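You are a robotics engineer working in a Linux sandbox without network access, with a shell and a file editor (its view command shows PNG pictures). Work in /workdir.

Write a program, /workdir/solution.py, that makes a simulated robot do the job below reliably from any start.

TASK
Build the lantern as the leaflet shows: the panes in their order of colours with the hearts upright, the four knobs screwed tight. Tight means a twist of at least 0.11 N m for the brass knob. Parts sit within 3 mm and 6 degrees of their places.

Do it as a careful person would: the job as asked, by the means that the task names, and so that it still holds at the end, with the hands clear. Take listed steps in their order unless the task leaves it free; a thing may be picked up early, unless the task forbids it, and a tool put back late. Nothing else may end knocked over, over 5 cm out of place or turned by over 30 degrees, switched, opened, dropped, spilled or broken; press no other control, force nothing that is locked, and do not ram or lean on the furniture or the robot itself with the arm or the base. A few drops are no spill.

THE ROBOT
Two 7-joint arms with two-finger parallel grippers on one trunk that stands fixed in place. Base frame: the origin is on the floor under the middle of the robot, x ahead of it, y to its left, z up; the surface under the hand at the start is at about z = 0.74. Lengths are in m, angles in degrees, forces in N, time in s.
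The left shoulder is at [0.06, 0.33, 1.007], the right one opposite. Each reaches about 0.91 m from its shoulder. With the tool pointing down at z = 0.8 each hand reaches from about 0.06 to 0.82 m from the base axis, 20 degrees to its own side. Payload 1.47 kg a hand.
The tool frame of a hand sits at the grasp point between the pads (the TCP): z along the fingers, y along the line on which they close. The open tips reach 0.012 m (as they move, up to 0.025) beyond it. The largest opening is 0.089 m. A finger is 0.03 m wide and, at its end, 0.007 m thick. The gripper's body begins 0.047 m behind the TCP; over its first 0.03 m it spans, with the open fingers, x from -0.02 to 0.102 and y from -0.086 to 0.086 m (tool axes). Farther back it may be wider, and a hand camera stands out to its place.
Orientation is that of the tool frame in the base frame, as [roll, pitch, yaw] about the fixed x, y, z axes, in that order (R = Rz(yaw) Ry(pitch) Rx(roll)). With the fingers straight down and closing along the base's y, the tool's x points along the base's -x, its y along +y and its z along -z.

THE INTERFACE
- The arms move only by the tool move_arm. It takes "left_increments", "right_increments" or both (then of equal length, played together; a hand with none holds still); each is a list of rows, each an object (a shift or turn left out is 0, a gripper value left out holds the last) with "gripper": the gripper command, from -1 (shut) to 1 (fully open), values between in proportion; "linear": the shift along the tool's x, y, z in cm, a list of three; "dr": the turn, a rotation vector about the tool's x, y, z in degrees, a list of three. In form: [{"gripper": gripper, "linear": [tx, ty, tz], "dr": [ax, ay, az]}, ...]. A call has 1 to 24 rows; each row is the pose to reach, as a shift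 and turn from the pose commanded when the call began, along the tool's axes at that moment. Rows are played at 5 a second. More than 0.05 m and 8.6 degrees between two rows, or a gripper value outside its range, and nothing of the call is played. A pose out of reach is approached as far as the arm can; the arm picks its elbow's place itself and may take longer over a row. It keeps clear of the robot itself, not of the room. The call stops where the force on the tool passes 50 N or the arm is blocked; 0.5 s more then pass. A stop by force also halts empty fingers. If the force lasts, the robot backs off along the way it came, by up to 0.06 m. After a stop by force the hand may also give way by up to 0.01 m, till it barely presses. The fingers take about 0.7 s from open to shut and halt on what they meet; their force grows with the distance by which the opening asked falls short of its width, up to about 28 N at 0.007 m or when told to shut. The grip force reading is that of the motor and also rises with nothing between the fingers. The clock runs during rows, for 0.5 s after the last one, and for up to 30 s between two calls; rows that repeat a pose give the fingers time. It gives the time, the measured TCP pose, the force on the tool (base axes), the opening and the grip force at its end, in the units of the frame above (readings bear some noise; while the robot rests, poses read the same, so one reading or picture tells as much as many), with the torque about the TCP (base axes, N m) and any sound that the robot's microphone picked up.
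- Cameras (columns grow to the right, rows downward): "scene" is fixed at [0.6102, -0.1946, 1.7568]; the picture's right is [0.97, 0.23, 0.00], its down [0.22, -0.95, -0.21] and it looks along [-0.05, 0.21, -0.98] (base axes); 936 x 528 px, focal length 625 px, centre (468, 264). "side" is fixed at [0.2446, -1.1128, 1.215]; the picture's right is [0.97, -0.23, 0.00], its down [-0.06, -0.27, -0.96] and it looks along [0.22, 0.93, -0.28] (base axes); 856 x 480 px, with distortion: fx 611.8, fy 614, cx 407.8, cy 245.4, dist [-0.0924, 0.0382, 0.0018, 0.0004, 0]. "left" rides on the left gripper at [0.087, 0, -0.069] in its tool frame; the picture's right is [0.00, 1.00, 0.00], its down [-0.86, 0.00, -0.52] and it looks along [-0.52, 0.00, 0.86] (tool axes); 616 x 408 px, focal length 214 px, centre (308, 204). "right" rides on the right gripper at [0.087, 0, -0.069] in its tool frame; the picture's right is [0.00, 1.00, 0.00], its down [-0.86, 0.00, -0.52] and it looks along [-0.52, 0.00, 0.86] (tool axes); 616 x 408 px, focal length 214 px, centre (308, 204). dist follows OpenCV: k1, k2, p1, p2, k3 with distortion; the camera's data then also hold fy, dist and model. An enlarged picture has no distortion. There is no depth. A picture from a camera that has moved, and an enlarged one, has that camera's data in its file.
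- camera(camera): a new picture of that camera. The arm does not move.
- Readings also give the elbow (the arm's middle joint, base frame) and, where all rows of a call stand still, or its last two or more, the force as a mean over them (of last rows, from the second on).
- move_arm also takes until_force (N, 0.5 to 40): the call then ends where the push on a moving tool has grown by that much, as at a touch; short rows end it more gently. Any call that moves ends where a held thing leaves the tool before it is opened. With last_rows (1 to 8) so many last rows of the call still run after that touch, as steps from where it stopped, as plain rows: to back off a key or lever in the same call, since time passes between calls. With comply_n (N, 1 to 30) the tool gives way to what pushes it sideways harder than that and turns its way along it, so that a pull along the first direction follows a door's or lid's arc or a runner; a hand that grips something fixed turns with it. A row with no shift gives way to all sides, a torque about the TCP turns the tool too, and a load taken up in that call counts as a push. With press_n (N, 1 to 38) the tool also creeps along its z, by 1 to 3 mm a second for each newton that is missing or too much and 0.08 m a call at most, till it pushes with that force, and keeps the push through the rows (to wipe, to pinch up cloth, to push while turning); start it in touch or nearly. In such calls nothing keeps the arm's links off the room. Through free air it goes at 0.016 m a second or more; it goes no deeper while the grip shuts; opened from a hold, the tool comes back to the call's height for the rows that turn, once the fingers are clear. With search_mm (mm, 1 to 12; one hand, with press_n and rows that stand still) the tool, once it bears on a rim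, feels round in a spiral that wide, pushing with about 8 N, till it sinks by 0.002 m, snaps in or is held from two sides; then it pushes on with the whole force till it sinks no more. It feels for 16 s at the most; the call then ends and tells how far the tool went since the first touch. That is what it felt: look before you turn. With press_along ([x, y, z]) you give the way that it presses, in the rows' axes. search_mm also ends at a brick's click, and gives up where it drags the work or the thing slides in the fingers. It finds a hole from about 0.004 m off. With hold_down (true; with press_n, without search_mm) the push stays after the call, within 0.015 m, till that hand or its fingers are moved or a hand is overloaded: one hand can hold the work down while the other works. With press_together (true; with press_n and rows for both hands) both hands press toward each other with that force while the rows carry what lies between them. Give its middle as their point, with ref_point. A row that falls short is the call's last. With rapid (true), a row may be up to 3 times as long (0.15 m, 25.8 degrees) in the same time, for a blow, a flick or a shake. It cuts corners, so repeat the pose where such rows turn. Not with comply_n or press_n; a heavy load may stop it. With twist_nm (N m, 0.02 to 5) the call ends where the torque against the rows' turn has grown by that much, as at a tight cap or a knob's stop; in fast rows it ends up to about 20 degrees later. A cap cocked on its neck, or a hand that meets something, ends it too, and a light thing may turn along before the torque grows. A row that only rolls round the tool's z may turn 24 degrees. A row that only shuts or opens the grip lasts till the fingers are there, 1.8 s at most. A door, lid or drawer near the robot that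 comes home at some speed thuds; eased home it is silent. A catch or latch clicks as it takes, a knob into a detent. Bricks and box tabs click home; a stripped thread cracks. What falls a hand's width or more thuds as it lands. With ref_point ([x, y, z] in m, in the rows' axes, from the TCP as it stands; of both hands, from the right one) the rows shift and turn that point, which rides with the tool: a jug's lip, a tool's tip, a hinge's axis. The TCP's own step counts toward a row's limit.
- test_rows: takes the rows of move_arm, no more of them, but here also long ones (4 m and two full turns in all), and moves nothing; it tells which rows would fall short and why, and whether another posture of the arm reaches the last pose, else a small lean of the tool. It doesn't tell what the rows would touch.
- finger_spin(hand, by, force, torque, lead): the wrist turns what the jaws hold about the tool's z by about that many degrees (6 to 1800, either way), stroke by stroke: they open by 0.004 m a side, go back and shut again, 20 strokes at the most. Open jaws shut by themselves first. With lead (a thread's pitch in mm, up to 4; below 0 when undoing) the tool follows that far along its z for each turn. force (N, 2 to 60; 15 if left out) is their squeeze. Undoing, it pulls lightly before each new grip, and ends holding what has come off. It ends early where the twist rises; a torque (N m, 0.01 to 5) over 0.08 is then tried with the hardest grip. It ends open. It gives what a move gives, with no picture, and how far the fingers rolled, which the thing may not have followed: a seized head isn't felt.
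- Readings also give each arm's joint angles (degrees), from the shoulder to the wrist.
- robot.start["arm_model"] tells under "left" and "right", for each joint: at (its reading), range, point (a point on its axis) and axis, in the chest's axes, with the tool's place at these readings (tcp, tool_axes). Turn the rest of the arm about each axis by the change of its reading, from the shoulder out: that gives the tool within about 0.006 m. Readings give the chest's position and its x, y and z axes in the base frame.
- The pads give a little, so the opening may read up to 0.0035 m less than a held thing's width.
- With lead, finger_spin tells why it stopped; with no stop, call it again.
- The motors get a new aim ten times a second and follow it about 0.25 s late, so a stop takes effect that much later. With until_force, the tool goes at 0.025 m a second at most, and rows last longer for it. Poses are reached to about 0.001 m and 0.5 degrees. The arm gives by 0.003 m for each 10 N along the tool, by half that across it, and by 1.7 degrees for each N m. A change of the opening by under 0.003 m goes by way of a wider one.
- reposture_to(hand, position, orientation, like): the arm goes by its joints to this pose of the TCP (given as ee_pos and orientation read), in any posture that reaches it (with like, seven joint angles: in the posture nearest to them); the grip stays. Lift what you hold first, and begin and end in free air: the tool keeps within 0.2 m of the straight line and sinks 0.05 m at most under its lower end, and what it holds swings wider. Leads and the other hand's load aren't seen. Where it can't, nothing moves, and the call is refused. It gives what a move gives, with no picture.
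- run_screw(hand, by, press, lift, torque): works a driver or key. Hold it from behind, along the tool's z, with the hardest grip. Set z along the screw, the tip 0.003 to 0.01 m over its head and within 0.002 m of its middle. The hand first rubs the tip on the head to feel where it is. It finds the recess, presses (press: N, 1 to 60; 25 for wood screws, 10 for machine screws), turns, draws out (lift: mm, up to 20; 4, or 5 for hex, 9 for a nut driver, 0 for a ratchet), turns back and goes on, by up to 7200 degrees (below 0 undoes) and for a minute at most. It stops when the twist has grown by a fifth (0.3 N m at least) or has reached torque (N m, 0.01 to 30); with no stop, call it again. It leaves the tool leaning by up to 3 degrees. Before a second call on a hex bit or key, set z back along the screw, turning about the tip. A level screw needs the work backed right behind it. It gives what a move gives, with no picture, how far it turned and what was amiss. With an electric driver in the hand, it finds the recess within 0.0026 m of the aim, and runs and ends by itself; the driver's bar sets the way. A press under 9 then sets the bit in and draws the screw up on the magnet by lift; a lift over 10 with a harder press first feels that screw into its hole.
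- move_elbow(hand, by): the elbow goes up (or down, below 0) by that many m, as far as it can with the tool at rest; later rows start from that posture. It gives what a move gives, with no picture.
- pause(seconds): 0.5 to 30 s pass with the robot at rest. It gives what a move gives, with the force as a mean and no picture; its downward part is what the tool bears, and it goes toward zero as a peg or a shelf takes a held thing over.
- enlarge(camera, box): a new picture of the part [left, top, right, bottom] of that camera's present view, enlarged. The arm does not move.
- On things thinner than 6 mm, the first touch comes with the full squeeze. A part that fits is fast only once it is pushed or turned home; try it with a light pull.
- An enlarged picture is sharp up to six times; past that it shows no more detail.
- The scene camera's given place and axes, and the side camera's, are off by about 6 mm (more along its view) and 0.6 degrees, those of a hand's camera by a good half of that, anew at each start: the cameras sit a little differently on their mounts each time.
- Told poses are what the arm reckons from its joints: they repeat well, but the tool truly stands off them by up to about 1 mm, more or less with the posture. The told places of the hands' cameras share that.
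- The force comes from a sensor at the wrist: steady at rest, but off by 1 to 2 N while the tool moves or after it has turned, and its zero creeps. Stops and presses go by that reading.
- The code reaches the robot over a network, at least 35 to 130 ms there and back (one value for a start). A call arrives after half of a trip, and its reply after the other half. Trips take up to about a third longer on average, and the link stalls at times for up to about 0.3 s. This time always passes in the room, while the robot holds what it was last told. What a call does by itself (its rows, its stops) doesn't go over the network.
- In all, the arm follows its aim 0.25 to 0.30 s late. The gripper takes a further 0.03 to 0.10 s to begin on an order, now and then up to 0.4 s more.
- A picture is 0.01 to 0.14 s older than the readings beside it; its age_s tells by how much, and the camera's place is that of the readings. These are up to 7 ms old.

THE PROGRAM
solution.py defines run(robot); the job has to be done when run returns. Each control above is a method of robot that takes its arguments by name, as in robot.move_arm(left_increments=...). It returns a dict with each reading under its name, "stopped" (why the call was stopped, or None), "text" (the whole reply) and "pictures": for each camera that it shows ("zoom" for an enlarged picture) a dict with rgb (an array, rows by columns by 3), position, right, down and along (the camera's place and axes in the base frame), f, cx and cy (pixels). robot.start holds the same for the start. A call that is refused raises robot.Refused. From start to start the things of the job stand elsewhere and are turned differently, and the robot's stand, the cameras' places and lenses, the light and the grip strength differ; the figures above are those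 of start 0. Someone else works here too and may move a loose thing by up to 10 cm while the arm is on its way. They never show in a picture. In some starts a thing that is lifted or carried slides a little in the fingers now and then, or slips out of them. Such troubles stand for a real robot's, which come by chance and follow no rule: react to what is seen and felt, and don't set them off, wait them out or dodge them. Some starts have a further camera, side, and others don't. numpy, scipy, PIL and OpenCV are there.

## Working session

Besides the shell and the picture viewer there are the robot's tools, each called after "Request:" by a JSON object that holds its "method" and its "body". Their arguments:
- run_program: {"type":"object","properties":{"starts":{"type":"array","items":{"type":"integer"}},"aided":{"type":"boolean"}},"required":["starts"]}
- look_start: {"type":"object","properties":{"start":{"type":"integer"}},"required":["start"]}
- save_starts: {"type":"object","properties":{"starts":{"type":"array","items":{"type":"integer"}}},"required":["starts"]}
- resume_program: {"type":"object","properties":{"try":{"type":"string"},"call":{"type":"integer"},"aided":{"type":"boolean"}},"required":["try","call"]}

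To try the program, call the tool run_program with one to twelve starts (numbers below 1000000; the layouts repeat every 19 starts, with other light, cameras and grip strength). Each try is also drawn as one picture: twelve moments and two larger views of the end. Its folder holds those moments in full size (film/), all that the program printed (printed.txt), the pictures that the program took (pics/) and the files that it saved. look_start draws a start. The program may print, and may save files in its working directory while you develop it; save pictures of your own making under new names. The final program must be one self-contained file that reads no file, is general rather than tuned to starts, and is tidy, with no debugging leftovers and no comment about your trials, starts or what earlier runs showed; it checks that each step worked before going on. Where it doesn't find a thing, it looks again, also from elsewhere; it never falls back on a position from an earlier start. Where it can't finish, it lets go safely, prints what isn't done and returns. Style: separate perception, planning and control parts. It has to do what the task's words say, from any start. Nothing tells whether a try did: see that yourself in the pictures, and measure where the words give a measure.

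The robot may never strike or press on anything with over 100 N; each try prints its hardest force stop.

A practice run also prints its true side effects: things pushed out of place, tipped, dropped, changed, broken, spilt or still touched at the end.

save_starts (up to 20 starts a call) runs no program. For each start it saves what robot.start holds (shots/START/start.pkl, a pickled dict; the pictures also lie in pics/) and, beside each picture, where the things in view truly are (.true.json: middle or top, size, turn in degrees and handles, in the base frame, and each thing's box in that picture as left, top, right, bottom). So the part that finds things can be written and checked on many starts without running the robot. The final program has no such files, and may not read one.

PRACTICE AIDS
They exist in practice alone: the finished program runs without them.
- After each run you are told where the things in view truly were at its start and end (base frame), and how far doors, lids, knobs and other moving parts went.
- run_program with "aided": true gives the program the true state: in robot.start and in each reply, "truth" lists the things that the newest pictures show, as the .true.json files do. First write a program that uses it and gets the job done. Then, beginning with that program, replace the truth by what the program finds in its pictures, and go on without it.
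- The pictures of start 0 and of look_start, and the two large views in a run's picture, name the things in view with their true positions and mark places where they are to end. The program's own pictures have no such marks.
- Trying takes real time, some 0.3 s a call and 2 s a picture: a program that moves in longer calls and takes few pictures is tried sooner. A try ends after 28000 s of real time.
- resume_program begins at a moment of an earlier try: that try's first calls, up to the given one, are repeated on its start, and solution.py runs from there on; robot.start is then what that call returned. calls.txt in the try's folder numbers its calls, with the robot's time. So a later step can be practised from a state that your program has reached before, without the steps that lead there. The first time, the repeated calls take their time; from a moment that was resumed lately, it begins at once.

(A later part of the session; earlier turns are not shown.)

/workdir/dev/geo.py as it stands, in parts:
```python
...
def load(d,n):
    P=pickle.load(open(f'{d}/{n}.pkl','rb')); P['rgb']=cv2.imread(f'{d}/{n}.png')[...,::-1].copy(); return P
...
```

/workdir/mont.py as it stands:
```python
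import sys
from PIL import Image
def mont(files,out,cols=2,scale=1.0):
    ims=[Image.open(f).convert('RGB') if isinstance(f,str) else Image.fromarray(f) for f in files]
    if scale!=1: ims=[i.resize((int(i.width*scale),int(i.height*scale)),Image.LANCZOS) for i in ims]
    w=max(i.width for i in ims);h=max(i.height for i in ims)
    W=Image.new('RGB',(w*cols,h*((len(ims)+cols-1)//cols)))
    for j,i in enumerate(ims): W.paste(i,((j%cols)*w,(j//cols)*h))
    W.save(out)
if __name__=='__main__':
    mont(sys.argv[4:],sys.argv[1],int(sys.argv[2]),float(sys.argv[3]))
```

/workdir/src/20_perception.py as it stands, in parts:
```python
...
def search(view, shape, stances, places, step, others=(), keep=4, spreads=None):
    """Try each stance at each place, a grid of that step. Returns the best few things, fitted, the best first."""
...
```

```bash
cd /workdir; ls dev runs | head -80; cat dev/knobs.py; cat dev/x2.py | head -60
```

```text
dev:
a1.py
a2.py
alib.py
common.py
e1.py
e2.py
e3.py
e4.py
geo.py
geo2.py
geo3.py
inhand.py
knobs.py
lg.sh
lib0.py
log.py
plansim.py
resume.py
tables.pkl
x1.py
x2.py

runs:
002_start1
003_start0
004_start0
005_start0
006_start11
006_start13
006_start18
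006_start24
006_start3
006_start31
006_start35
006_start8
007_start10
007_start13
007_start17
008_start17
009_start13
010_start13
010_start17
010_start3
011_start3
012_start100
012_start101
012_start102
012_start106
012_start107
012_start108
012_start110
012_start111
012_start112
012_start113
012_start96
012_start97
013_start106
014_start106
015_start106
016_start0
017_start114
017_start115
017_start116
017_start117
017_start118
017_start119
017_start120
017_start121
017_start126
017_start132
import pickle,sys,re,numpy as np,glob
for run in sys.argv[1:]:
    d=glob.glob(f'/workdir/runs/{run}*')[0]; V=pickle.load(open(d+'/views.pkl','rb')); on=False
    for l in open(d+'/log.txt'):
        if '===== tighten' in l: on=True; print('\n'+run[4:],l[18:].strip(),end=': ')
        if not on: continue
        m=re.search(r'lantern (v\d+)',l)
        if m and V[m.group(1)]['side'] and V[m.group(1)]['truth']:
            r=V[m.group(1)]; K=[t for t in r['truth'] if t['name']=='brass knob']; R=[t for t in r['truth'] if t['name']=='roof frame'][0]
            k=min(K,key=lambda t:np.hypot(*(t['centre'][:2]-r['tool'][:2,3])))
            print('[%d r%d z%d]'%((R['yaw']-k['yaw'])%360,R['yaw'],round(k['centre'][2]*1000)-879),end=' ')
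        m=re.search(r'roll (\w+) (\d+) -> j7 (-?\d+)',l)
        if m: print(m.group(2) if m.group(1)=='False' else 'STOP@%d'%((int(m.group(2))-168-int(m.group(3)))/.94),end=' ')
        if 'twists' in l: print('\n     ',re.sub(r'^(/ \| ){4}','',l.split('twists ')[1].strip().replace('| | | | ','')),end=' ')
def run(robot):
    np.set_printoptions(precision=1,suppress=True,linewidth=200)
    w=Worker(robot); b=w.bench
    for s,h in w.hands.items(): h.swing_to(parking_pose(s))
    b.base=Thing(BASE,upright(.52,.008,.74+.05,1))
    K=[Thing(KNOB,b.base.pose@s.pose) for s in leaflet_steps() if s.shape is KNOB and s.pose[1,3]>0]
    p=plan_steadying(b,'right',K); w.travel(p,'right',0.); w.side,w.helper=None,'right'
    pos=K[0].pose[:3,3]+(.04,0,.03)
    for end in (168,135,115):
        w.travel(tool_down(pos,azimuth('left',pos)+end),'left',.03); h=w.hand
        for k in range(5):
            for way in (1,-1):
                t=w.link.readings['time']; a=h.roll+way*end
                h.roll_by(a)
                print(end,'%.0f %.1fs'%(a,w.link.readings['time']-t),(h.pose[:3,3]-pos)*1000,h.reading('joint angles'))
        w.withdraw()
```

```bash
cd /workdir && python3 dev/knobs.py 017_start116 017_start119 | cut -c1-260; grep -n "=====\|twists\|steady" runs/017_start116/log.txt | tail -22 | cut -c1-400; grep -n "=====\|twists\|steady" runs/017_start119/log.txt | tail -12 | cut -c1-400
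```

```text
start116 ghten back left knob: [359 r-159 z4] [359 r-159 z4] 335 [333 r-159 z3] 320 [292 r-160 z3] 320 [252 r-160 z2] 320 [212 r-160 z1] 320 [172 r-160 z0] STOP@277 [116 r-161 z0] 
      / | / | 12 11 14 18 9 14 14 / 16 15 11 17 12 18 19 13 19 11 15 11 14 18 10 18 idle -0.3 helper [-0.5 -0.1  0.7] [128 r-162 z0] 
start116 ghten front left knob: [189 r-162 z4] [189 r-162 z4] 336 [166 r-162 z3] 330 [136 r-162 z3] 331 [107 r-162 z2] 330 [76 r-162 z1] 331 [47 r-162 z0] STOP@215 
      / | / | 6 10 7 8 11 10 11 16 17 18 10 15 16 7 20 13 idle -0.3 helper [ 0.  -0.6  0.5] [329 r-163 z0] 
start116 ghten back right knob: [134 r-163 z4] [134 r-163 z4] 335 [107 r-164 z3] 317 [64 r-164 z3] 317 [22 r-164 z2] 317 [338 r-164 z1] 316 [295 r-164 z1] 316 [251 r-164 z0] [320 r-165 z0] [325 r-165 z0] [325 r-165 z0] [325 r-165 z0] [325 r-165 z0] STOP@1 [327
      / | / | / 9 10 8 10 10 13 6 13 10 3 11 7 7 12 10 7 9 6 11 5 7 9 5 12 2 11 10 5 11 7 13 5 11 3 9 12 8 13 7 13 10 17 / 13 15 7 14 11 14 12 8 12 6 13 3 12 8 11 10 9 13 2 9 4 8 7 9 11 7 13 0 10 7 7 9 3 12 5 15 2 12 13 10 12 9 / | 13 11 15 5 14 12 10 14 0 13 
start116 ghten front right knob: [322 r-179 z4] [322 r-179 z4] 336 [297 r-179 z3] 319 [256 r-179 z3] 320 [215 r-179 z2] 319 [174 r-179 z1] 320 [134 r-179 z0] STOP@319 [92 r179 z0] 
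      / | / | 6 11 / 13 17 7 10 13 2 11 10 16 19 16 idle -1.4 helper [ 0.8 -0.1  1.7] [101 r174 z0] 
start119 ghten back left knob: [298 r-89 z4] [298 r-89 z4] STOP@107 [173 r-89 z4] STOP@112 [6 r-90 z4] STOP@113 [192 r-89 z3] 324 [156 r-89 z2] 315 [110 r-89 z2] 315 [64 r-90 z1] 315 [19 r-90 z0] STOP@198 [276 r-90 z0] STOP@1 
      / | 9 10 10 8 6 9 6 9 7 6 6 7 5 4 4 3 / | 8 7 9 7 5 8 6 6 4 6 / | 9 8 8 7 8 7 5 6 4 / | / | / | / | / | 8 7 9 13 14 11 4 13 6 8 -4 2 / | 18 18 12 18 18 12 25 idle -0.9 helper [-0.3  0.6  0.9] [281 r-90 z0] 
start119 ghten front left knob: [122 r-90 z4] [121 r-91 z4] STOP@109 [354 r-91 z3] 328 [322 r-91 z3] 324 [286 r-91 z2] 324 [249 r-92 z1] 325 [213 r-92 z1] 325 [178 r-92 z0] STOP@23 
      / | 7 7 9 9 7 8 10 8 7 6 5 5 5 6 3 3 / | / | / | / | / | / | 10 11 12 14 16 14 17 idle -2.4 helper [-0.3  0.5  0.5] [248 r-92 z0] 
start119 ghten back right knob: [138 r-92 z4] [138 r-92 z4] 336 [113 r-92 z3] 315 [68 r-92 z3] 316 [24 r-92 z2] 316 [339 r-92 z1] 315 [295 r-92 z0] STOP@274 [243 r-94 z0] 
      / | / | 1 12 13 17 7 12 12 / 15 13 16 13 11 14 11 8 12 7 13 9 9 3 9 17 10 16 16 18 12 14 idle -0.4 helper [-0.1 -0.4  0.2] [256 r-100 z0] 
start119 ghten front right knob: [80 r-100 z4] [80 r-100 z4] 336 [56 r-100 z3] 327 [23 r-100 z3] 326 [350 r-100 z2] 327 [316 r-100 z1] 327 [283 r-100 z0] STOP@273 [200 r-102 z0] 
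      / | / | 8 11 13 9 15 16 8 17 10 / 7 6 2 10 11 3 12 12 15 20 24 idle -0.1 helper [0.9 0.7 1.8] [201 r-108 z0] 
67: 306 #139 ===== install tea light
79: 344 #157 ===== install blue pane
95: 386 #178 ===== install green pane
111: 430 #200 ===== install yellow pane
127: 478 #224 ===== install red pane
143: 519 #244 ===== square_posts
149: 523 #246 ===== install roof frame
162: 566 #267 ===== install back left knob
175: 607 #289 ===== install back right knob
188: 666 #318 ===== install front right knob
201: 710 #340 ===== install front left knob
214: 753 #362 ===== tighten back left knob
216: 775 #372 steady right [568.5 -2.0 892.2|51.5 19.3 -69.4] [0.6 0.4 0.1] F [-0.9 -1.4  7.4]
235: 900 #442 twists | | | | / | / | / | / | / | / | 12 11 14 18 9 14 14 / 16 15 11 17 12 18 19 13 19 11 15 11 14 18 10 18 idle -0.3 helper [-0.5 -0.1  0.7]
238: 903 #445 ===== tighten front left knob
256:1009 #498 twists / | / | / | / | / | / | 6 10 7 8 11 10 11 16 17 18 10 15 16 7 20 13 idle -0.3 helper [ 0.  -0.6  0.5]
259:1014 #501 ===== tighten back right knob
261:1045 #513 steady left [532.6 113.7 892.2|-52.7 -15.6 106.5] [ 0.5  0.2 -0.6] F [-1.4  0.   5. ]
285:1278 #671 steady left [533.7 113.2 892.2|-53.3 -13.8 104.5] [-0.3  0.3 -0.5] F [-1.4  0.5  4.7]
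298:1359 #735 twists / | / | / | / | / | / | / 9 10 8 10 10 13 6 13 10 3 11 7 7 12 10 7 9 6 11 5 7 9 5 12 2 11 10 5 11 7 13 5 11 3 9 12 8 13 7 13 10 17 / 13 15 7 14 11 14 12 8 12 6 13 3 12 8 11 10 9 13 2 9 4 8 7 9 11 7 13 0 10 7 7 9 3 12 5 15 2 12 13 10 12 9 / | 13 11 15 5 14 12 10 14 0 13 3 12 7 3 5 -4 / | 13 10 16 6 16 7 14 11 1 3 7 9 -3 8 10 4 8 -2 8 13 8 19 13 21 idle -1.4 helper [-0.1  0.4  1
301:1363 #738 ===== tighten front right knob
320:1478 #794 twists / | / | / | / | / | / | 6 11 / 13 17 7 10 13 2 11 10 16 19 16 idle -1.4 helper [ 0.8 -0.1  1.7]
212: 779 #383 ===== install front right knob
225: 822 #405 ===== install front left knob
245: 901 #458 ===== tighten back left knob
247: 921 #468 steady right [550.4 -76.3 892.2|55.0 1.1 -88.9] [ 0.5 -0.3 -0.2] F [-2.  -0.9  8. ]
275:1102 #586 twists | | | | / | 9 10 10 8 6 9 6 9 7 6 6 7 5 4 4 3 / | 8 7 9 7 5 8 6 6 4 6 / | 9 8 8 7 8 7 5 6 4 / | / | / | / | / | 8 7 9 13 14 11 4 13 6 8 -4 2 / | 18 18 12 18 18 12 25 idle -0.9 helper [-0.3  0.6  0.9]
278:1105 #589 ===== tighten front left knob
299:1229 #658 twists / | 7 7 9 9 7 8 10 8 7 6 5 5 5 6 3 3 / | / | / | / | / | / | 10 11 12 14 16 14 17 idle -2.4 helper [-0.3  0.5  0.5]
302:1231 #661 ===== tighten back right knob
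304:1258 #674 steady left [555.4 48.4 892.2|-54.9 2.4 87.5] [ 0.1  0.1 -0.3] F [-2.4  1.2  8. ]
323:1389 #751 twists / | / | / | / | / | / | 1 12 13 17 7 12 12 / 15 13 16 13 11 14 11 8 12 7 13 9 9 3 9 17 10 16 16 18 12 14 idle -0.4 helper [-0.1 -0.4  0.2]
326:1392 #754 ===== tighten front right knob
345:1518 #817 twists / | / | / | / | / | / | 8 11 13 9 15 16 8 17 10 / 7 6 2 10 11 3 12 12 15 20 24 idle -0.1 helper [0.9 0.7 1.8]
```

```bash
cd /workdir && ls runs/017_start116 | grep -v "^v[0-9]\|^state" ; python3 - <<'E'
import pickle
V=pickle.load(open('/workdir/runs/017_start116/views.pkl','rb'))
r=V[sorted(V)[-1]]
for t in r['truth']:
    if 'knob' in t['name'] or 'base' in t['name']: print(t)
E
grep -h "roll" runs/017_start116/log.txt | head -12 | cut -c1-200; grep -B3 catches runs/017_start119/log.txt | cut -c1-200; grep -l finger_spin runs/*/calls.txt; grep -h -i -A3 "spin" runs/01[345]*/printed.txt runs/009*/printed.txt | head -40 | cut -c1-400
```

```text
calls.txt
film
film.png
log.txt
pics
printed.txt
solution.py
views.pkl
{'name': 'lantern base', 'centre': [0.545, 0.053, 0.806], 'size': [0.122, 0.122, 0.133], 'yaw': 85.0, 'tilt': 0, 'foot_top_z': [0.74, 0.873]}
{'name': 'brass knob', 'centre': [0.504, 0.102, 0.879], 'size': [0.022, 0.022, 0.026], 'yaw': -153.0, 'tilt': 0, 'foot_top_z': [0.866, 0.892]}
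{'name': 'brass knob', 'centre': [0.594, 0.094, 0.879], 'size': [0.022, 0.022, 0.026], 'yaw': 49.0, 'tilt': 0, 'foot_top_z': [0.866, 0.892]}
{'name': 'brass knob', 'centre': [0.496, 0.013, 0.879], 'size': [0.022, 0.022, 0.026], 'yaw': 73.0, 'tilt': 0, 'foot_top_z': [0.866, 0.892]}
{'name': 'brass knob', 'centre': [0.586, 0.005, 0.879], 'size': [0.022, 0.022, 0.026], 'yaw': -154.0, 'tilt': 0, 'foot_top_z': [0.866, 0.892]}
 601 #283 roll False 330 -> j7 -154 j3 27 [572.7 114.2 899.7] F [1.6 1.3 0.5] tw -0.01
 659 #312 roll False 323 -> j7 -148 j3 19 [605.8  29.1 899.9] F [-0.4 -0.4 -2.9] tw -0.04
 703 #334 roll False 329 -> j7 -154 j3 24 [522.1  -3.8 899.6] F [-1.2 -0.2  2.9] tw -0.01
 747 #356 roll False 325 -> j7 -150 j3 21 [489.5  80.3 899. ] F [-0.4  0.1  0.8] tw -0.06
 801 #386 roll False 335 -> j7 -151 j3 49 [574.3 112.9 895. ] F [ 1.  -0.9  0. ] tw -0.01
 815 #392 roll False 320 -> j7 -152 j3 49 [574.5 113.2 896.2] F [ 0.8 -0.5 -2.6] tw -0.02
 828 #397 roll False 320 -> j7 -152 j3 49 [574.4 113.1 896.3] F [ 0.1 -0.3 -0.3] tw 0.0
 840 #402 roll False 320 -> j7 -152 j3 48 [574.7 113.1 896.5] F [ 0.3  0.2 -0.3] tw 0.01
 853 #407 roll False 320 -> j7 -152 j3 48 [574.9 113.2 896.4] F [0.3 0.4 0.2] tw -0.02
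 867 #414 roll True 319 -> j7 -110 j3 41 [575.8 113.6 895.8] F [-0.3  0.7 -0.1] tw -0.06
 927 #456 roll False 336 -> j7 -162 j3 38 [492.7  85.6 895.3] F [ 1.3 -0.6  0.1] tw -0.02
 940 #461 roll False 330 -> j7 -163 j3 38 [492.8  85.3 895.5] F [ 0.4  0.5 -0.2] tw 0.0
 714 #346   feel True off [-0.1 -0.1  3.6] F [0.8 0.  0.5] w 21.8
 717 #348 STOP stopped in row 7 (left hand): the torque grew by the amount asked; the commanded pose is now the measured one
 718 #349 roll True 338 -> j7 76 j3 21 [594.   29.7 899.8] F [0.2 1.3 2.2] tw 0.07
 722 #352 catches True F [ 0.1  1.1 -1.2]
--
 765 #374   settle [-0.2  0.3  0.1]
 768 #375   feel True off [0.7 0.  3.1] F [ 0.2 -0.1  0.3] w 21.8
 772 #377 roll False 324 -> j7 -150 j3 18 [595.9 -60.5 902. ] F [-2.4  1.   0.8] tw -0.01
 776 #380 catches True F [-2.3 -0.2 -3.9]
--
 809 #396   settle [0.3 0.  0.4]
 811 #397   feel True off [0.  0.1 2.5] F [-0.2  0.1 -1. ] w 21.8
 816 #399 roll False 330 -> j7 -161 j3 4 [505.5 -62.7 898.9] F [-1.7  1.3 -2.5] tw -0.01
 820 #402 catches True F [-2.9 -0.2 -3.8]
--
 888 #449   settle [-0.3 -0.4  0.3]
 890 #450   feel True off [-0.3  0.4  3.5] F [0.  0.4 0.2] w 21.8
 895 #452 roll False 316 -> j7 -148 j3 3 [503.1  26.4 898.9] F [-4.7  1.2 -1.5] tw 0.01
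 899 #455 catches True F [-3.4  1.3 -4.8]
runs/008_start17/calls.txt
runs/009_start13/calls.txt
runs/014_start106/calls.txt
  266 spin  [479.7  13.5 902.5] F [-0.1 -0.4 -0.1] w 32.5 j3 27 j7 -12
None s rolled: 360.0
strokes: 3 [0.06, -0.01, -0.01]
[([0.48, 0.014, 0.883], -98.0, 0, [0.87, 0.896])]
--
  294 spin  [479.4  14.  901.7] F [ 0.2 -0.1  0.2] w 32.5 j3 22 j7 -12
None s rolled: 360.0
strokes: 4 [0.03, 0.04, -0.02]
[([0.479, 0.014, 0.882], -99.0, 0, [0.869, 0.895])]
  322 spin  [478.4  13.7 901.4] F [-0.1 -0.3  0.1] w 32.5 j3 20 j7 -11
None s rolled: 360.0
strokes: 4 [0.05, -0.01, -0.01]
[([0.477, 0.014, 0.881], -100.0, 0, [0.868, 0.894])]
  350 spin  [477.1  14.1 899.7] F [-0.1 -0.5 -0.4] w 32.5 j3 18 j7 -12
None s rolled: 360.0
strokes: 4 [0.09, -0.01, -0.01]
[([0.477, 0.014, 0.881], -101.0, 0, [0.868, 0.894])]
  379 spin  [476.9  13.8 898.8] F [ 0.  -0.4 -0.2] w 32.5 j3 18 j7 -12
None s rolled: 360.0
strokes: 4 [0.07, 0.02, -0.01]
[([0.477, 0.013, 0.88], -102.0, 0, [0.867, 0.893])]
  407 spin  [475.7  14.5 898.4] F [-0.1 -0.3 -0.1] w 32.5 j3 17 j7 -13
None s rolled: 360.0
strokes: 4 [0.05, 0.0, 0.0]
[([0.477, 0.015, 0.879], -103.0, 0, [0.866, 0.892])]
  419 spin  [474.7  14.6 898.1] F [ 0.  -0.3 -0.3] w 32.5 j3 16 j7 -25
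the twist at the wrist rose to the torque asked for s rolled: 10.0
strokes: 2
stopped: the twist at the wrist rose to the torque asked for [0.05, 0.01, -0.02]
--
  511 spin  [603.7  42.6 901.9] F [-0.2  0.2 -0.6] w 32.8 j3 -16 j7 -159
None s rolled: 1100.0
strokes: 7 [-0.04, -0.02, 0.0]
[([0.48, 0.016, 0.879], -118.0, 0, [0.866, 0.892]), ([0.604, 0.042, 0.881], 55.0, 0, [0.868, 0.894])]
  581 spin  [605.9  40.6 900.5] F [-0.3 -0.3 -0.2] w 32.8 j3 -18 j7 -158
None s rolled: 1080.0
strokes: 7 [0.05, -0.04, 0.0]
[([0.478, 0.054, 0.879], -135.0, 0, [0.866, 0.892]), ([0.605, 0.042, 0.879], 57.0, 0, [0.866, 0.892])]
  601 spin  [606.   41.1 900.3] F [-0.3 -0.4 -0.4] w 32.8 j3 11 j7 -4
the twist at the wrist rose to the torque asked for s rolled: 1.0
```

```bash
cd /workdir && python3 dev/knobs.py 017_start115 017_start117 017_start120 017_start132 | cut -c1-230
```

```text
start115 ghten back left knob: [174 r-101 z4] [174 r-101 z4] 336 [149 r-101 z3] 316 [105 r-101 z3] 316 [61 r-101 z2] 316 [16 r-101 z1] 316 [332 r-101 z0] STOP@262 [282 r-101 z0] 
      / | / | 8 10 13 11 16 16 16 9 5 / 15 14 16 22 idle -2.0 helper [-0.2 -0.2  0.7] [294 r-103 z0] 
start115 ghten front left knob: [73 r-103 z4] [75 r-102 z4] 336 [50 r-102 z3] 331 [21 r-102 z3] 331 [353 r-102 z2] 331 [323 r-102 z1] 331 [294 r-103 z0] STOP@188 
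      / | / | 10 9 11 11 13 14 14 8 14 14 14 9 13 12 13 6 idle -1.8 helper [ 0.2 -0.4 -0.1] [216 r-106 z0] 
start115 ghten back right knob: [68 r-106 z4] [68 r-106 z4] 335 [44 r-106 z3] 315 [358 r-106 z3] 314 [312 r-106 z2] 316 [268 r-106 z1] 315 [223 r-106 z0] STOP@263 [185 r-107 z0] 
      / | / | 5 11 9 14 12 14 17 14 / 14 14 17 20 8 19 18 10 15 11 19 16 15 16 15 19 idle 0.1 helper [ 0.1 -0.3 -0.1] [205 r-108 z0] 
start115 ghten front right knob: [259 r-108 z4] [259 r-108 z4] 336 [235 r-108 z3] 320 [195 r-109 z3] 321 [155 r-109 z2] 321 [115 r-109 z1] 321 [76 r-109 z0] STOP@305 [35 r-110 z0] 
      / | / | 14 16 17 18 / 16 17 12 18 17 16 17 13 19 12 13 21 19 26 idle 0.4 helper [1.1 1.3 2.3] [41 r-116 z0] 
start117 ghten back left knob: [171 r-90 z4] [171 r-90 z4] 336 [146 r-90 z3] 315 [101 r-90 z3] 315 [56 r-90 z2] 315 [10 r-90 z1] 315 [325 r-90 z0] STOP@277 [288 r-90 z0] 
      / | / | 12 11 11 16 19 14 15 / 18 13 10 17 9 16 14 13 17 13 22 10 19 12 14 16 idle -0.4 helper [-0.1  0.1  0.3] [294 r-91 z0] 
start117 ghten front left knob: [356 r-91 z4] [356 r-91 z4] 336 [331 r-91 z3] 321 [292 r-91 z3] 321 [252 r-91 z2] 321 [213 r-90 z1] 321 [175 r-90 z0] STOP@260 [124 r-90 z0] 
      / | / | 5 12 13 11 13 16 19 8 14 11 / 11 19 8 22 14 13 14 9 16 9 3 21 11 21 idle -0.4 helper [-0.2  0.2 -0.1] [134 r-96 z0] 
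start117 ghten back right knob: [164 r-96 z4] [164 r-96 z4] 335 [140 r-96 z3] 315 [94 r-96 z3] 315 [49 r-96 z2] 315 [4 r-96 z1] 316 [320 r-96 z0] STOP@265 [279 r-97 z0] 
      / | / | -2 8 9 9 11 8 8 15 / 16 16 12 14 15 15 16 15 14 15 8 18 9 16 12 13 15 11 18 idle 0.1 helper [ 0.1 -0.4  0.2] [297 r-98 z0] 
start117 ghten front right knob: [193 r-98 z4] [193 r-98 z4] 336 [168 r-98 z3] 320 [128 r-98 z3] 318 [87 r-97 z2] 320 [46 r-97 z1] 320 [5 r-97 z0] STOP@310 [324 r-97 z0] 
      / | / | 6 0 13 / 12 13 10 15 8 13 5 9 8 14 17 18 18 18 15 19 idle 0.1 helper [-0.8 -1.4  2.6] [350 r-99 z0] 
start120 ghten back left knob: [49 r-135 z4] [49 r-135 z4] 336 [25 r-135 z3] 318 [343 r-134 z3] 319 [302 r-134 z2] 318 [260 r-134 z1] 318 [217 r-135 z0] STOP@267 [177 r-135 z0] 
      / | / | 9 13 11 13 13 17 20 14 / 15 17 25 18 idle 0.4 helper [-0.2  0.2  0.5] [189 r-136 z0] 
start120 ghten front left knob: [199 r-136 z4] [199 r-136 z4] 336 [176 r-135 z3] 317 [132 r-135 z3] 316 [88 r-135 z2] 317 [46 r-135 z1] 317 [3 r-135 z0] STOP@262 [334 r-136 z0] 
      / | / | 9 4 8 9 4 12 11 14 16 / 17 13 18 16 25 idle 0.4 helper [-0.2 -0.4  0. ] [1 r-136 z0] 
start120 ghten back right knob: [273 r-136 z4] [273 r-136 z4] 336 [249 r-136 z3] 316 [205 r-136 z3] 316 [160 r-136 z2] 315 [115 r-136 z1] 316 [70 r-136 z0] STOP@267 
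      / | / | 9 11 15 15 17 20 19 idle -0.4 helper [-0.2  0.   0.5] [32 r-136 z0] 
start120 ghten front right knob: [78 r-136 z4] [78 r-136 z4] 336 [54 r-136 z3] 317 [10 r-136 z3] 317 [328 r-135 z2] 317 [284 r-136 z1] 317 [241 r-136 z0] STOP@315 [212 r-136 z0] 
      / | / | 12 14 / 17 19 19 16 22 idle 0.1 helper [-0.3 -0.1  0.6] [227 r-136 z0] 
start132 ghten back left knob: [143 r-179 z4] [143 r-179 z4] 336 [118 r-179 z3] 315 [73 r-179 z3] 314 [27 r-179 z2] 315 [343 r-179 z1] 315 [298 r-179 z0] STOP@274 
      / | / | 10 14 16 15 20 16 22 idle 0.2 helper [-0.3  0.   1.1] [263 r-180 z0] 
start132 ghten front left knob: [315 r-180 z4] [314 r-180 z4] 336 [290 r-180 z3] 320 [251 r-179 z3] 320 [211 r-179 z2] 319 [169 r-179 z1] 320 [129 r-179 z0] STOP@276 [94 r179 z0] 
      / | / | 10 12 10 13 13 15 9 16 / 3 5 18 17 5 5 11 5 12 16 11 19 14 20 25 idle 0.1 helper [0.4 0.1 0.5] [110 r165 z0] 
start132 ghten back right knob: [22 r165 z4] [22 r165 z4] 335 [357 r165 z3] 315 [312 r165 z3] 317 [268 r164 z2] 316 [226 r165 z1] 316 [182 r165 z0] STOP@247 [139 r163 z0] 
      / | / | 6 1 8 12 11 14 16 9 18 17 / 18 21 22 14 idle 0.6 helper [-0.2  0.3  0.3] [153 r162 z0] 
start132 ghten front right knob: [108 r162 z4] [108 r162 z4] 336 [85 r163 z3] 318 [42 r162 z3] 317 [0 r163 z2] 316 [316 r163 z1] 316 [273 r164 z0] 316 [228 r164 z0] STOP@9 
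      / | / | / | 9 12 15 18 12 15 19 18 25 idle 0.1 helper [-0.1  0.7  0.6] [261 r158 z0] 
```

```bash
cd /workdir && cat /tmp/t3.py; cat dev/common.py; cat dev/plansim.py; ls shots | wc -l
```

```text
exec(open('/workdir/dev/common.py').read())
import os,re
ims=[]
for d in sorted(glob.glob('runs/017_*')):
    run=os.path.basename(d)
    st=sorted(glob.glob(d+'/state*.pkl'),key=lambda f:int(re.findall(r'state(\d+)',f)[0])); S=pickle.load(open(st[1],'rb'))
    v,T,r=lv(run,1); v=v.remounted(S['scene']); im=v.rgb.copy()
    cv2.polylines(im,[v.project(np.c_[S['table'],[TABLE_Z]*4]).astype(np.int32)],True,(255,0,0),4)
    ims.append(cv2.resize(im,(400,int(400*im.shape[0]/im.shape[1])),interpolation=cv2.INTER_AREA)); print(run,(S['table']*1000).round().tolist())
show(ims,4)
import sys,glob,pickle,time
sys.path.insert(0,'/workdir')
from mont import mont
for _f in sorted(glob.glob('/workdir/src/*.py')): exec(compile(open(_f).read(),_f,'exec'))
np.set_printoptions(precision=2,suppress=True,linewidth=200)
SH={'lantern base':BASE,'grooved post':POST,'roof frame':ROOF,'brass knob':KNOB,'battery tea light':LIGHT,**{c+' pane':s for c,s in PANES.items()}}
def truth_things(tr): return [Thing(SH[t['name']],upright(*t['centre'][:2],t['foot_top_z'][0],t['yaw'])) for t in tr if t['name'] in SH]
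def loadrun(d):
    o=pickle.load(open(d+'/out.pkl','rb'))
    for k,v in o.items():
        if k not in('truth','start'): v['rgb']=cv2.imread(f'{d}/{k}.png')[...,::-1].copy()
    return o
def V_(P,white=None,change=np.eye(4)): return View(P,told_pose(P)@change,white,[Thing(gripper_shape(P["opening"]),P["tool"])] if "tool" in P else [])
def mosaic(o):
    P=dict(o['scene']); P['rgb']=np.vstack([np.hstack([o[f't{i}{j}']['rgb'] for i in range(3)]) for j in range(3)]); P['f']*=3; P['cx']*=3; P['cy']*=3; return P
def draw(view,things,others=(),im=None):
    im=view.rgb.copy() if im is None else im
    for t in things:
        for u in Outline(view,t,[*things,*others]).pixels: cv2.circle(im,tuple(int(a) for a in np.round(u*16)),10,(0,255,255),-1,cv2.LINE_AA,4)
    return im
def err(t,T):
    c=[u for u in T if u.shape is t.shape]
    if not c: return None
    u=min(c,key=lambda u:apart(u.pose,t.pose)); return np.r_[(t.pose-u.pose)[:3,3]*1000,wrap(yaw_of(t.pose)-yaw_of(u.pose),t.shape.symmetry or 1e-9)].round(1)
import json
def truth_bench(s):
    T={}
    for f in glob.glob(f'shots/{s}/pics/*.true.json'):
        d=json.load(open(f)); d=d if isinstance(d,list) else d['things']
        for t in d: T[(t['name'],tuple(t['centre']))]=t
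    A=truth_things(T.values()); b=Bench(); b.base=[t for t in A if t.shape is BASE][0]; b.base=turned_like(b.base,np.eye(4)); b.loose=[t for t in A if t.shape is not BASE]
    PP=[t for t in A if t.shape is POST]; r=[t for t in A if t.shape is ROOF][0]
    b.holders=[Thing(STAND,upright(*np.mean([x.pose[:2,3] for x in PP],0),.74,yaw_of(PP[0].pose))),rack_under([t for t in A if 'pane' in t.shape.name]),Thing(REST,at_height(r.pose,.74))]
    return b
ALL={s.name:s for s in [BASE,POST,ROOF,KNOB,LIGHT,LEAFLET,STAND,RACK,REST,*PANES.values()]}
_VC={}
def lv(run,name):
    """view, things, record"""
    d=sorted(glob.glob(f'/workdir/runs/{run}*'))[0]
    if d not in _VC: _VC[d]=pickle.load(open(d+'/views.pkl','rb'))
    if isinstance(name,int): name='v%03d'%name
    r=_VC[d][name]; f=glob.glob(f'{d}/{name}.*')[0]
    P=dict(r['picture'],rgb=cv2.imread(f)[...,::-1].copy())
    v=View(P,r['pose'],r['white'],[Thing(gripper_shape(r['opening']+PAD_GIVE),r['tool'])] if r['side'] else [])
    v.cache['name']=name
    return v,[Thing(ALL[n],p) for n,p in r['things']],r
def lantern_of(T,r):
    i=[t.shape for t in T].index(BASE); return T[i:i+r['nl']]
def show(ims,cols=2,scale=1,out='v/a.png'):
    fs=[]
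    for i,im in enumerate(ims):
        f=f'/tmp/s{i}.png'; cv2.imwrite(f,im[...,::-1]); fs.append(f)
    mont(fs,out,cols,scale)
def crop(v,T,t,k=3,m=12):
    px=v.project(t.corners); lo=np.clip(px.min(0)-m,0,None).astype(int); hi=np.minimum(px.max(0)+m,v.size).astype(int)
    im=cv2.resize(v.rgb,None,fx=k,fy=k,interpolation=cv2.INTER_CUBIC); im=(255*(im/255.)**.6).astype(np.uint8)
    for u in Outline(v,t,T,6).pixels: cv2.circle(im,tuple(int(a) for a in np.round(((u+.5)*k-.5)*16)),14,(0,255,255),-1,cv2.LINE_AA,4)
    return im[lo[1]*k:hi[1]*k,lo[0]*k:hi[0]*k]
exec(open('/workdir/dev/common.py').read())
LF=pickle.load(open('dev/tables.pkl','rb'))
class FH:
    roll=0
def full_bench(s):
    b=truth_bench(s); b.leaflet=Thing(LEAFLET,LF[s]); P=pickle.load(open(f'shots/{s}/start.pkl','rb'))['pictures']['scene']
    for t in b.loose: t.support=1.
    b.table=table_outline(View(P,told_pose(P))); return b
def fake(s):
    w=Worker.__new__(Worker); w.bench=b=full_bench(s); w.hands={k:FH() for k in SIDES}; w.side='left'; w.load=w.helper=None
    j=Job.__new__(Job); j.worker=w; j.bench=b; j.steps=leaflet_steps(); j.out=[]; j.tight=set()
    def take(thing,plan):
        t=plan(thing); w.side=t.side; b.loose.remove(thing); w.sh=thing.shape
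        j.out.append('%s%s%.0f%s'%(thing.shape.name[0],t.side[0].upper(),t.cost,'/%.0f>%.0f'%(180-tilt_of(t.pick),180-tilt_of(t.place)) if min(tilt_of(t.pick),tilt_of(t.place))<178 else '')); return t
    def set_down(pose):
        t=Thing(w.sh,pose,1.)
        if t.shape is POST and tilt_of(pose)>90: t=t.flipped()
        j.out.append('>%.0f'%tilt_of(t.pose))
        if t.shape in (KNOB,LIGHT) and tilt_of(pose)<50: t.pose=upright(*pose[:2,3],TABLE_Z)
        b.loose.append(t); return t
    w.take=take; w.set_down=set_down; return j
def slide(j):
    b,w=j.bench,j.worker; p0=b.base.pose
    for _ in range(4):
        sl=plan_base_slide(b)
        if not sl.in_the_way: break
        th=sl.in_the_way[0]; w.put_aside(th,'left' if th.shape is LIGHT else 'right',[sl.swept])
    tr=plan_transfer(b,b.base,like_poses(BASE,b.base.pose),.1,w.readiness)
    j.out.append('slide%s %s %.0f'%((sl.goal-p0)[:2,3]*1000,tr and tr.side,yaw_of(sl.goal)-yaw_of(p0))); b.base=Thing(BASE,sl.goal)
if __name__=='__main__':
  for s in map(int,sys.argv[1:]) if sys.argv[1:] else range(19):
    j=fake(s); b=j.bench; w=j.worker; t0=time.time()
    try:
        slide(j)
        for st in j.steps:
            if st.shape is ROOF:
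                for p in [t for t in b.lantern if t.shape is POST]:
                    sd=w.side_for(b.base); q=plan_squaring(b,sd,p); j.out.append('sq%.0f'%awkwardness(sd,q,5*MM,boxes_of(b.things(but=[p])),.04))
            j.fetch(st); b.built[st.name]=j.expected(st)
        for side,helper,sg in (('left','right',1),('right','left',-1)):
            K=[j.expected(o) for o in j.steps if o.shape is KNOB and o.pose[1,3]*sg>0]
            p=plan_steadying(b,helper,K)
            turning=[part for k in K for yaw in range(0,360,30) for part in hand_at(tool_down(apply(k.pose,(0,0,.03)),yaw),.04)]
            j.out.append('st[room %.0f/%.0f reach %.0f lean %.0f yaw %.0f roll %.0f|work %.0f %.0f]'%(1000*room_for_hand(p,0,boxes_of(turning)),1000*room_for_hand(p,0,boxes_of(b.things(but=[x for x in b.lantern if x.shape is not KNOB]))),1000*reach_margin(helper,p),180-tilt_of(p),yaw_of(p),wrist_roll(helper,p),
               1000*min(reach_margin(side,tool_down(apply(k.pose,(0,0,.03)),0)) for k in K),1000*gap_between(boxes_of(turning),boxes_of([b.leaflet]))))
    except Trouble as e: j.out.append('FAIL '+str(e))
    print(s,' '.join(j.out),'%.0fs'%(time.time()-t0),flush=True)
19
```

```bash
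cd /workdir && cat > dev/totals.py <<'E'
import pickle,sys,re,numpy as np,glob
for run in sys.argv[1:]:
    d=glob.glob(f'/workdir/runs/{run}*')[0]; V=pickle.load(open(d+'/views.pkl','rb')); tot={}; name=None; prev=None
    for l in open(d+'/log.txt'):
        m=re.search(r'===== (\w+) ?(.*)',l)
        if m: mode,name=m.groups(); prev=None; cmd=0
        m=re.search(r'roll (\w+) (\d+) -> j7 (-?\d+)',l)
        if m:
            a=int(m.group(2)) if m.group(1)=='False' else (int(m.group(2))-168-int(m.group(3)))/.94
            if mode=='install': tot[name]=a
            else: cmd+=a
        m=re.search(r'lantern (v\d+)',l)
        if m and mode=='tighten' and V[m.group(1)]['side'] and V[m.group(1)]['truth']:
            r=V[m.group(1)]; K=[t for t in r['truth'] if t['name']=='brass knob']; R=[t for t in r['truth'] if t['name']=='roof frame'][0]
            k=min(K,key=lambda t:np.hypot(*(t['centre'][:2]-r['tool'][:2,3]))); a=(R['yaw']-k['yaw'])%360
            if prev is not None: tot[name]+=(a-prev-cmd+90)%360-90+cmd
            prev=a; cmd=0
    print(run,{k:round(v) for k,v in tot.items()})
E
python3 dev/totals.py 017_start115 017_start116 017_start117 017_start119 017_start120 017_start132; cat runs/014_start106/printed.txt | cut -c1-300 | head -60; tail -40 runs/014_start106/log.txt | cut -c1-250
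```

```text
017_start115 {'back left knob': 2257, 'back right knob': 2256, 'front right knob': 2266, 'front left knob': 2261}
017_start116 {'back left knob': 2259, 'back right knob': 2318, 'front right knob': 2268, 'front left knob': 2265}
017_start117 {'back left knob': 2259, 'back right knob': 2251, 'front right knob': 2286, 'front left knob': 2273}
017_start119 {'back left knob': 2243, 'back right knob': 2242, 'front right knob': 2251, 'front left knob': 2242}
017_start120 {'back left knob': 2264, 'back right knob': 2244, 'front right knob': 2274, 'front left knob': 2286}
017_start132 {'back left knob': 2256, 'back right knob': 2253, 'front right knob': 2274, 'front left knob': 2275}
[0.579, 0.01, 0.862] -179.0 -133.0
z axis [-0.   0.8 -0.6]
None [8.7, 23.0, 4.7, 110.1, 68.0, 57.0, 57.4]
True [ 0.4 -0.3  0.1] [-0.6  0.6  1.2]
[ 0.3 -0.3 -0. ] [-0.8 -0.2  3.7]
idle [(2, None), (4, None), (4, None), (3, None), (4, None), (1, None), (0, None), (-2, None)] [-0.9  0.1  4. ]
28.3
[2, 5, 2] roof -179.0 knob -154.0 F [-1.2  0.3  3.9] [ 0.4 -0.1  0. ]
[7, 6, 2] roof -179.0 knob -175.0 F [-1.   0.3  4.2] [ 0.9 -0.1  0.1]
[12, 11, 15] roof -179.0 knob 164.0 F [-1.1  0.2  4.1] [ 1.  -0.2  0. ]
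[20, 16, 20] roof -179.0 knob 143.0 F [-1.4  0.2  4.1] [ 1.  -0.2  0. ]
[18, 22, 24] roof -179.0 knob 122.0 F [-1.1  0.3  3.9] [ 1.1 -0.1  0.1]
[27, 18, 23] roof -180.0 knob 115.0 F [-0.8  0.4  4.1] [ 2.7 -0.8  0.1]
time: 938.3
left_ee_pos: [0.6257, 0.0557, 0.8965]
left_orientation: [-179.9, 0.2, 175.9]
left_wrist_force: [-0.3, 0.1, -0.1]
left_mean force: [-0.34, 0.03, -0.06]
left_wrist_torque: [0.02, -0.03, -0.02]
left_grip_width: 0.0323
left_finger_force: 0.0
left_joint angles: [-2.8, 41.5, 41.3, 79.7, -27.9, 69.0, -142.9]
left_elbow: [0.2849, 0.3062, 1.2001]
right_ee_pos: [0.5794, -0.049, 0.8922]
right_orientation: [-179.7, 55.0, -89.6]
right_wrist_force: [0.0, 0.1, 3.6]
right_mean force: [-0.09, 0.14, 3.56]
right_wrist_torque: [0.03, 0.03, 0.03]
right_grip_width: 0.0
right_finger_force: 22.2
right_joint angles: [8.5, 24.5, 5.0, 109.9, 68.8, 56.5, 55.9]
right_elbow: [0.2259, -0.3008, 1.2521]
chest po
97.0 180.0tail: cannot open 'runs/014_start106/log.txt' for reading: No such file or directory
```

```bash
cd /workdir && grep -h -B4 -A3 "catches False" runs/017*/log.txt | cut -c1-170 | head -40; grep -h catches runs/017*/log.txt | awk '{print $NF}' | tr -d ']' | tr '\n' ' '; echo; python3 dev/plansim.py 2>&1 | cut -c1-200
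```

```text
 714 #323 lantern v069 [-0.09 -0.49 -0.21|0.02 0.03 -0.04] 0.73 0.00 0.55 0.57 0.47 0.00 0.00 0.00 0.00 0.00 0.93 0.99 0.22
 717 #324   settle [0.1 0.  0.1]
 719 #325   feel True off [-0.1  0.   4.1] F [-0.1 -0.3 -3.5] w 21.6
 725 #327 roll False 334 -> j7 -163 j3 20 [487.3  65.7 899.6] F [-0.9 -0.8 -3.2] tw 0.0
 729 #330 catches False F [ 0.1 -0.9 -5.8]
 729 #330 TROUBLE the knob's thread hasn't caught
 742 #334 inhand v070 d [0.4 0.1 0.4] [ 0. -0.  0.] 0.39
 745 #335 lantern v070 None None
-2.3 -3.3 -1.7 -3.4 -0.4 -1.6 -2.2 -2.1 -3.3 -1.1 -1.7 -2.4 -0.3 0.6 -1.7   -1.2 -3.9 -3.8 -4.8 0.5  1.5 2.1 -1.9 -0.9 -1.1 -1.7 -1.7 -5.8 0.4  -1.8  
0 slide[-35.   0.] left 0 pL1 pL1 pL1 pL1 tL5 bR4 gR2 yR1 rR1 sq2 sq1 sq1 sq1 rL4 kR3 kR1 kR1 kR4/20>20 >0 kR2 st[room 20/19 reach 238 lean 55 yaw -98 roll -127|work 78 108] st[room 20/19 reach 171 le
1 tL0 >0 slide[-85. -25.] left 0 pL1 pL1 pL1 pL1 tL1 bR4 gR2 yR1 rR1 sq3 sq1 sq1 sq1 rL4 kR3 kR1 kR1 kR3 st[room 17/19 reach 260 lean 55 yaw -100 roll -134|work 112 132] st[room 17/19 reach 188 lean 5
2 slide[-20. -15.] left 0 pL1 pL1 pL1 pL1 tL1 bL2 gL2 yL1 rL1 sq1 sq1 sq1 sq1 rL2 kL1 kR3 kR1 kR4 st[room 20/19 reach 120 lean 55 yaw -68 roll -101|work 151 117] st[room 20/19 reach 329 lean 55 yaw 11
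3 slide[-30.   0.] left 0 pL1 pL1 pL1 pL1 tL1 bR4 gR2 yR1 rR1 sq2 sq1 sq1 sq1 rL4 kL1 kR3 kR5/20>20 >0 kR1 kR5/20>20 >0 kR1 st[room 18/19 reach 210 lean 55 yaw -90 roll -120|work 98 86] st[room 18/19 
4 slide[-25. -30.] left 0 pL1 pL1 pL1 pL1 tL2 bR4 gR2 yR1 rR1 sq2 sq1 sq1 sq1 rL4 kL1 kR3 kR5/20>20 >0 kR1 kR5/20>20 >0 kR1 st[room 20/19 reach 167 lean 55 yaw -82 roll -111|work 96 95] st[room 20/19 
5 kL0 >0 slide[-110.   10.] left 0 pL1 pL1 pL1 pL1 tL1 bR4 gR2 yR1 rR1 sq1 sq1 sq1 sq1 rL4 kL1 kL1 kR3 kR1 st[room 17/19 reach 228 lean 55 yaw -89 roll -116|work 95 130] st[room 17/19 reach 232 lean 5
6 kL0 >0 slide[-55. -25.] left 0 pL1 pL1 pL1 pL1 tL1 bR4 gR2 yR1 rR1 sq1 sq1 sq1 sq1 rL4 kR3 kR1 kR2 kR3 st[room 17/19 reach 323 lean 55 yaw -133 roll -165|work 44 94] st[room 15/12 reach 41 lean 55 y
7 tL0 >0 slide[-105.   25.] left 0 pL1 pL1 pL1 pL1 tL1 bL3 gL2 yL1 rL1 sq1 sq1 sq1 sq1 rL2 kR3 kR1 kR3 kR4/20>20 >0 kR1 st[room 18/19 reach 248 lean 55 yaw -90 roll -130|work 183 147] st[room 18/19 re
8 slide[-35.  35.] left 0 pL1 pL1 pL1 pL1 tL1 bR4 gR2 yR1 rR1 sq1 sq1 sq1 sq1 rL4 kR3 kR1 kR1 kR1 st[room 18/19 reach 109 lean 55 yaw -60 roll -85|work 122 114] st[room 18/19 reach 329 lean 55 yaw 120
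9 slide[-25. -10.] left 0 pL1 pL1 pL1 pL1 tL2 bL2 gL2 yL1 rL1 sq1 sq1 sq1 sq1 rL2 kL2 kR3 kR1 kR4/20>20 >0 kR1 st[room 17/19 reach 179 lean 55 yaw -78 roll -113|work 157 118] st[room 17/19 reach 305 l
10 slide[0. 0.] left 0 pL1 pL1 pL1 pL1 tL1 bR4 gR2 yR1 rR1 sq1 sq1 sq1 sq1 rL4 kL1 kL1 kR3 kR6 st[room 18/19 reach 297 lean 55 yaw -105 roll -141|work 131 108] st[room 18/19 reach 189 lean 55 yaw 75 r
11 tL1 >0 slide[-95.  15.] left 0 pL1 pL1 pL1 pL1 tL1 bR5 gR2 yR1 rR1 sq1 sq1 sq1 sq1 rL4 kL1 kR3 kR1 kR1 st[room 16/12 reach 54 lean 55 yaw -59 roll -87|work 125 208] st[room 17/19 reach 334 lean 55 
12 tL0 >0 slide[-155.  -70.] left 0 pL1 pL1 pL1 pL1 tL1 bL2 gL2 yL1 rL1 sq1 sq1 sq1 sq1 rL2 kL1 kL1 kL1 kR3 st[room 17/19 reach 290 lean 55 yaw -100 roll -144|work 198 191] st[room 17/19 reach 251 lea
13 slide[0. 0.] left 0 pL1 pL1 pL1 pL1 tL2 bR4 gR2 yR1 rR1 sq1 sq1 sq1 sq1 rL4 kL1 kR3 kR1 kR1 st[room 18/19 reach 287 lean 55 yaw -105 roll -139|work 114 87] st[room 18/19 reach 174 lean 55 yaw 75 ro
14 slide[-30. -15.] left 0 pL1 pL1 pL1 pL1 tL2 bR4 gR2 yR1 rR1 sq2 sq1 sq1 sq1 rL4 kL2 kR3 kR1 kR4/20>20 >0 kR1 st[room 17/19 reach 201 lean 55 yaw -87 roll -118|work 110 95] st[room 17/19 reach 237 l
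15 kR5 >0 slide[-25. -20.] right 0 pL3 pL1 pL1 pL1 tL2 bL2 gL2 yL1 rL1 sq1 sq1 sq1 sq1 rL2 kL1 kR3 kR1 kR5/20>20 >0 kR1 st[room 17/19 reach 212 lean 55 yaw -92 roll -121|work 84 72] st[room 17/19 reac
16 slide[0. 0.] left 0 pL1 pL1 pL1 pL1 tL2 bR4 gR2 yR1 rR1 sq1 sq1 sq1 sq1 rL4 kR3 kR1 kR7/20>20 >0 kR1 kR3/10>10 >0 kR1 st[room 17/19 reach 328 lean 55 yaw -108 roll -135|work 78 111] st[room 17/19 r
17 slide[0. 0.] left 0 pL1 pL1 pL1 pL1 tL1 bR4 gR2 yR1 rR1 sq1 sq1 sq1 sq1 rL4 kL1 kR3 kR1 kR1 st[room 20/19 reach 103 lean 55 yaw -53 roll -78|work 144 166] st[room 20/19 reach 354 lean 55 yaw 127 ro
18 tL1 >0 slide[-100.  -15.] left 0 pL1 pL1 pL1 pL1 tL1 bR4 gR2 yR1 rR1 sq1 sq1 sq1 sq1 rL4 kL1 kR3 kR2 kR5/20>20 >0 kR1 st[room 17/19 reach 153 lean 55 yaw -73 roll -108|work 159 186] st[room 17/19 r
```

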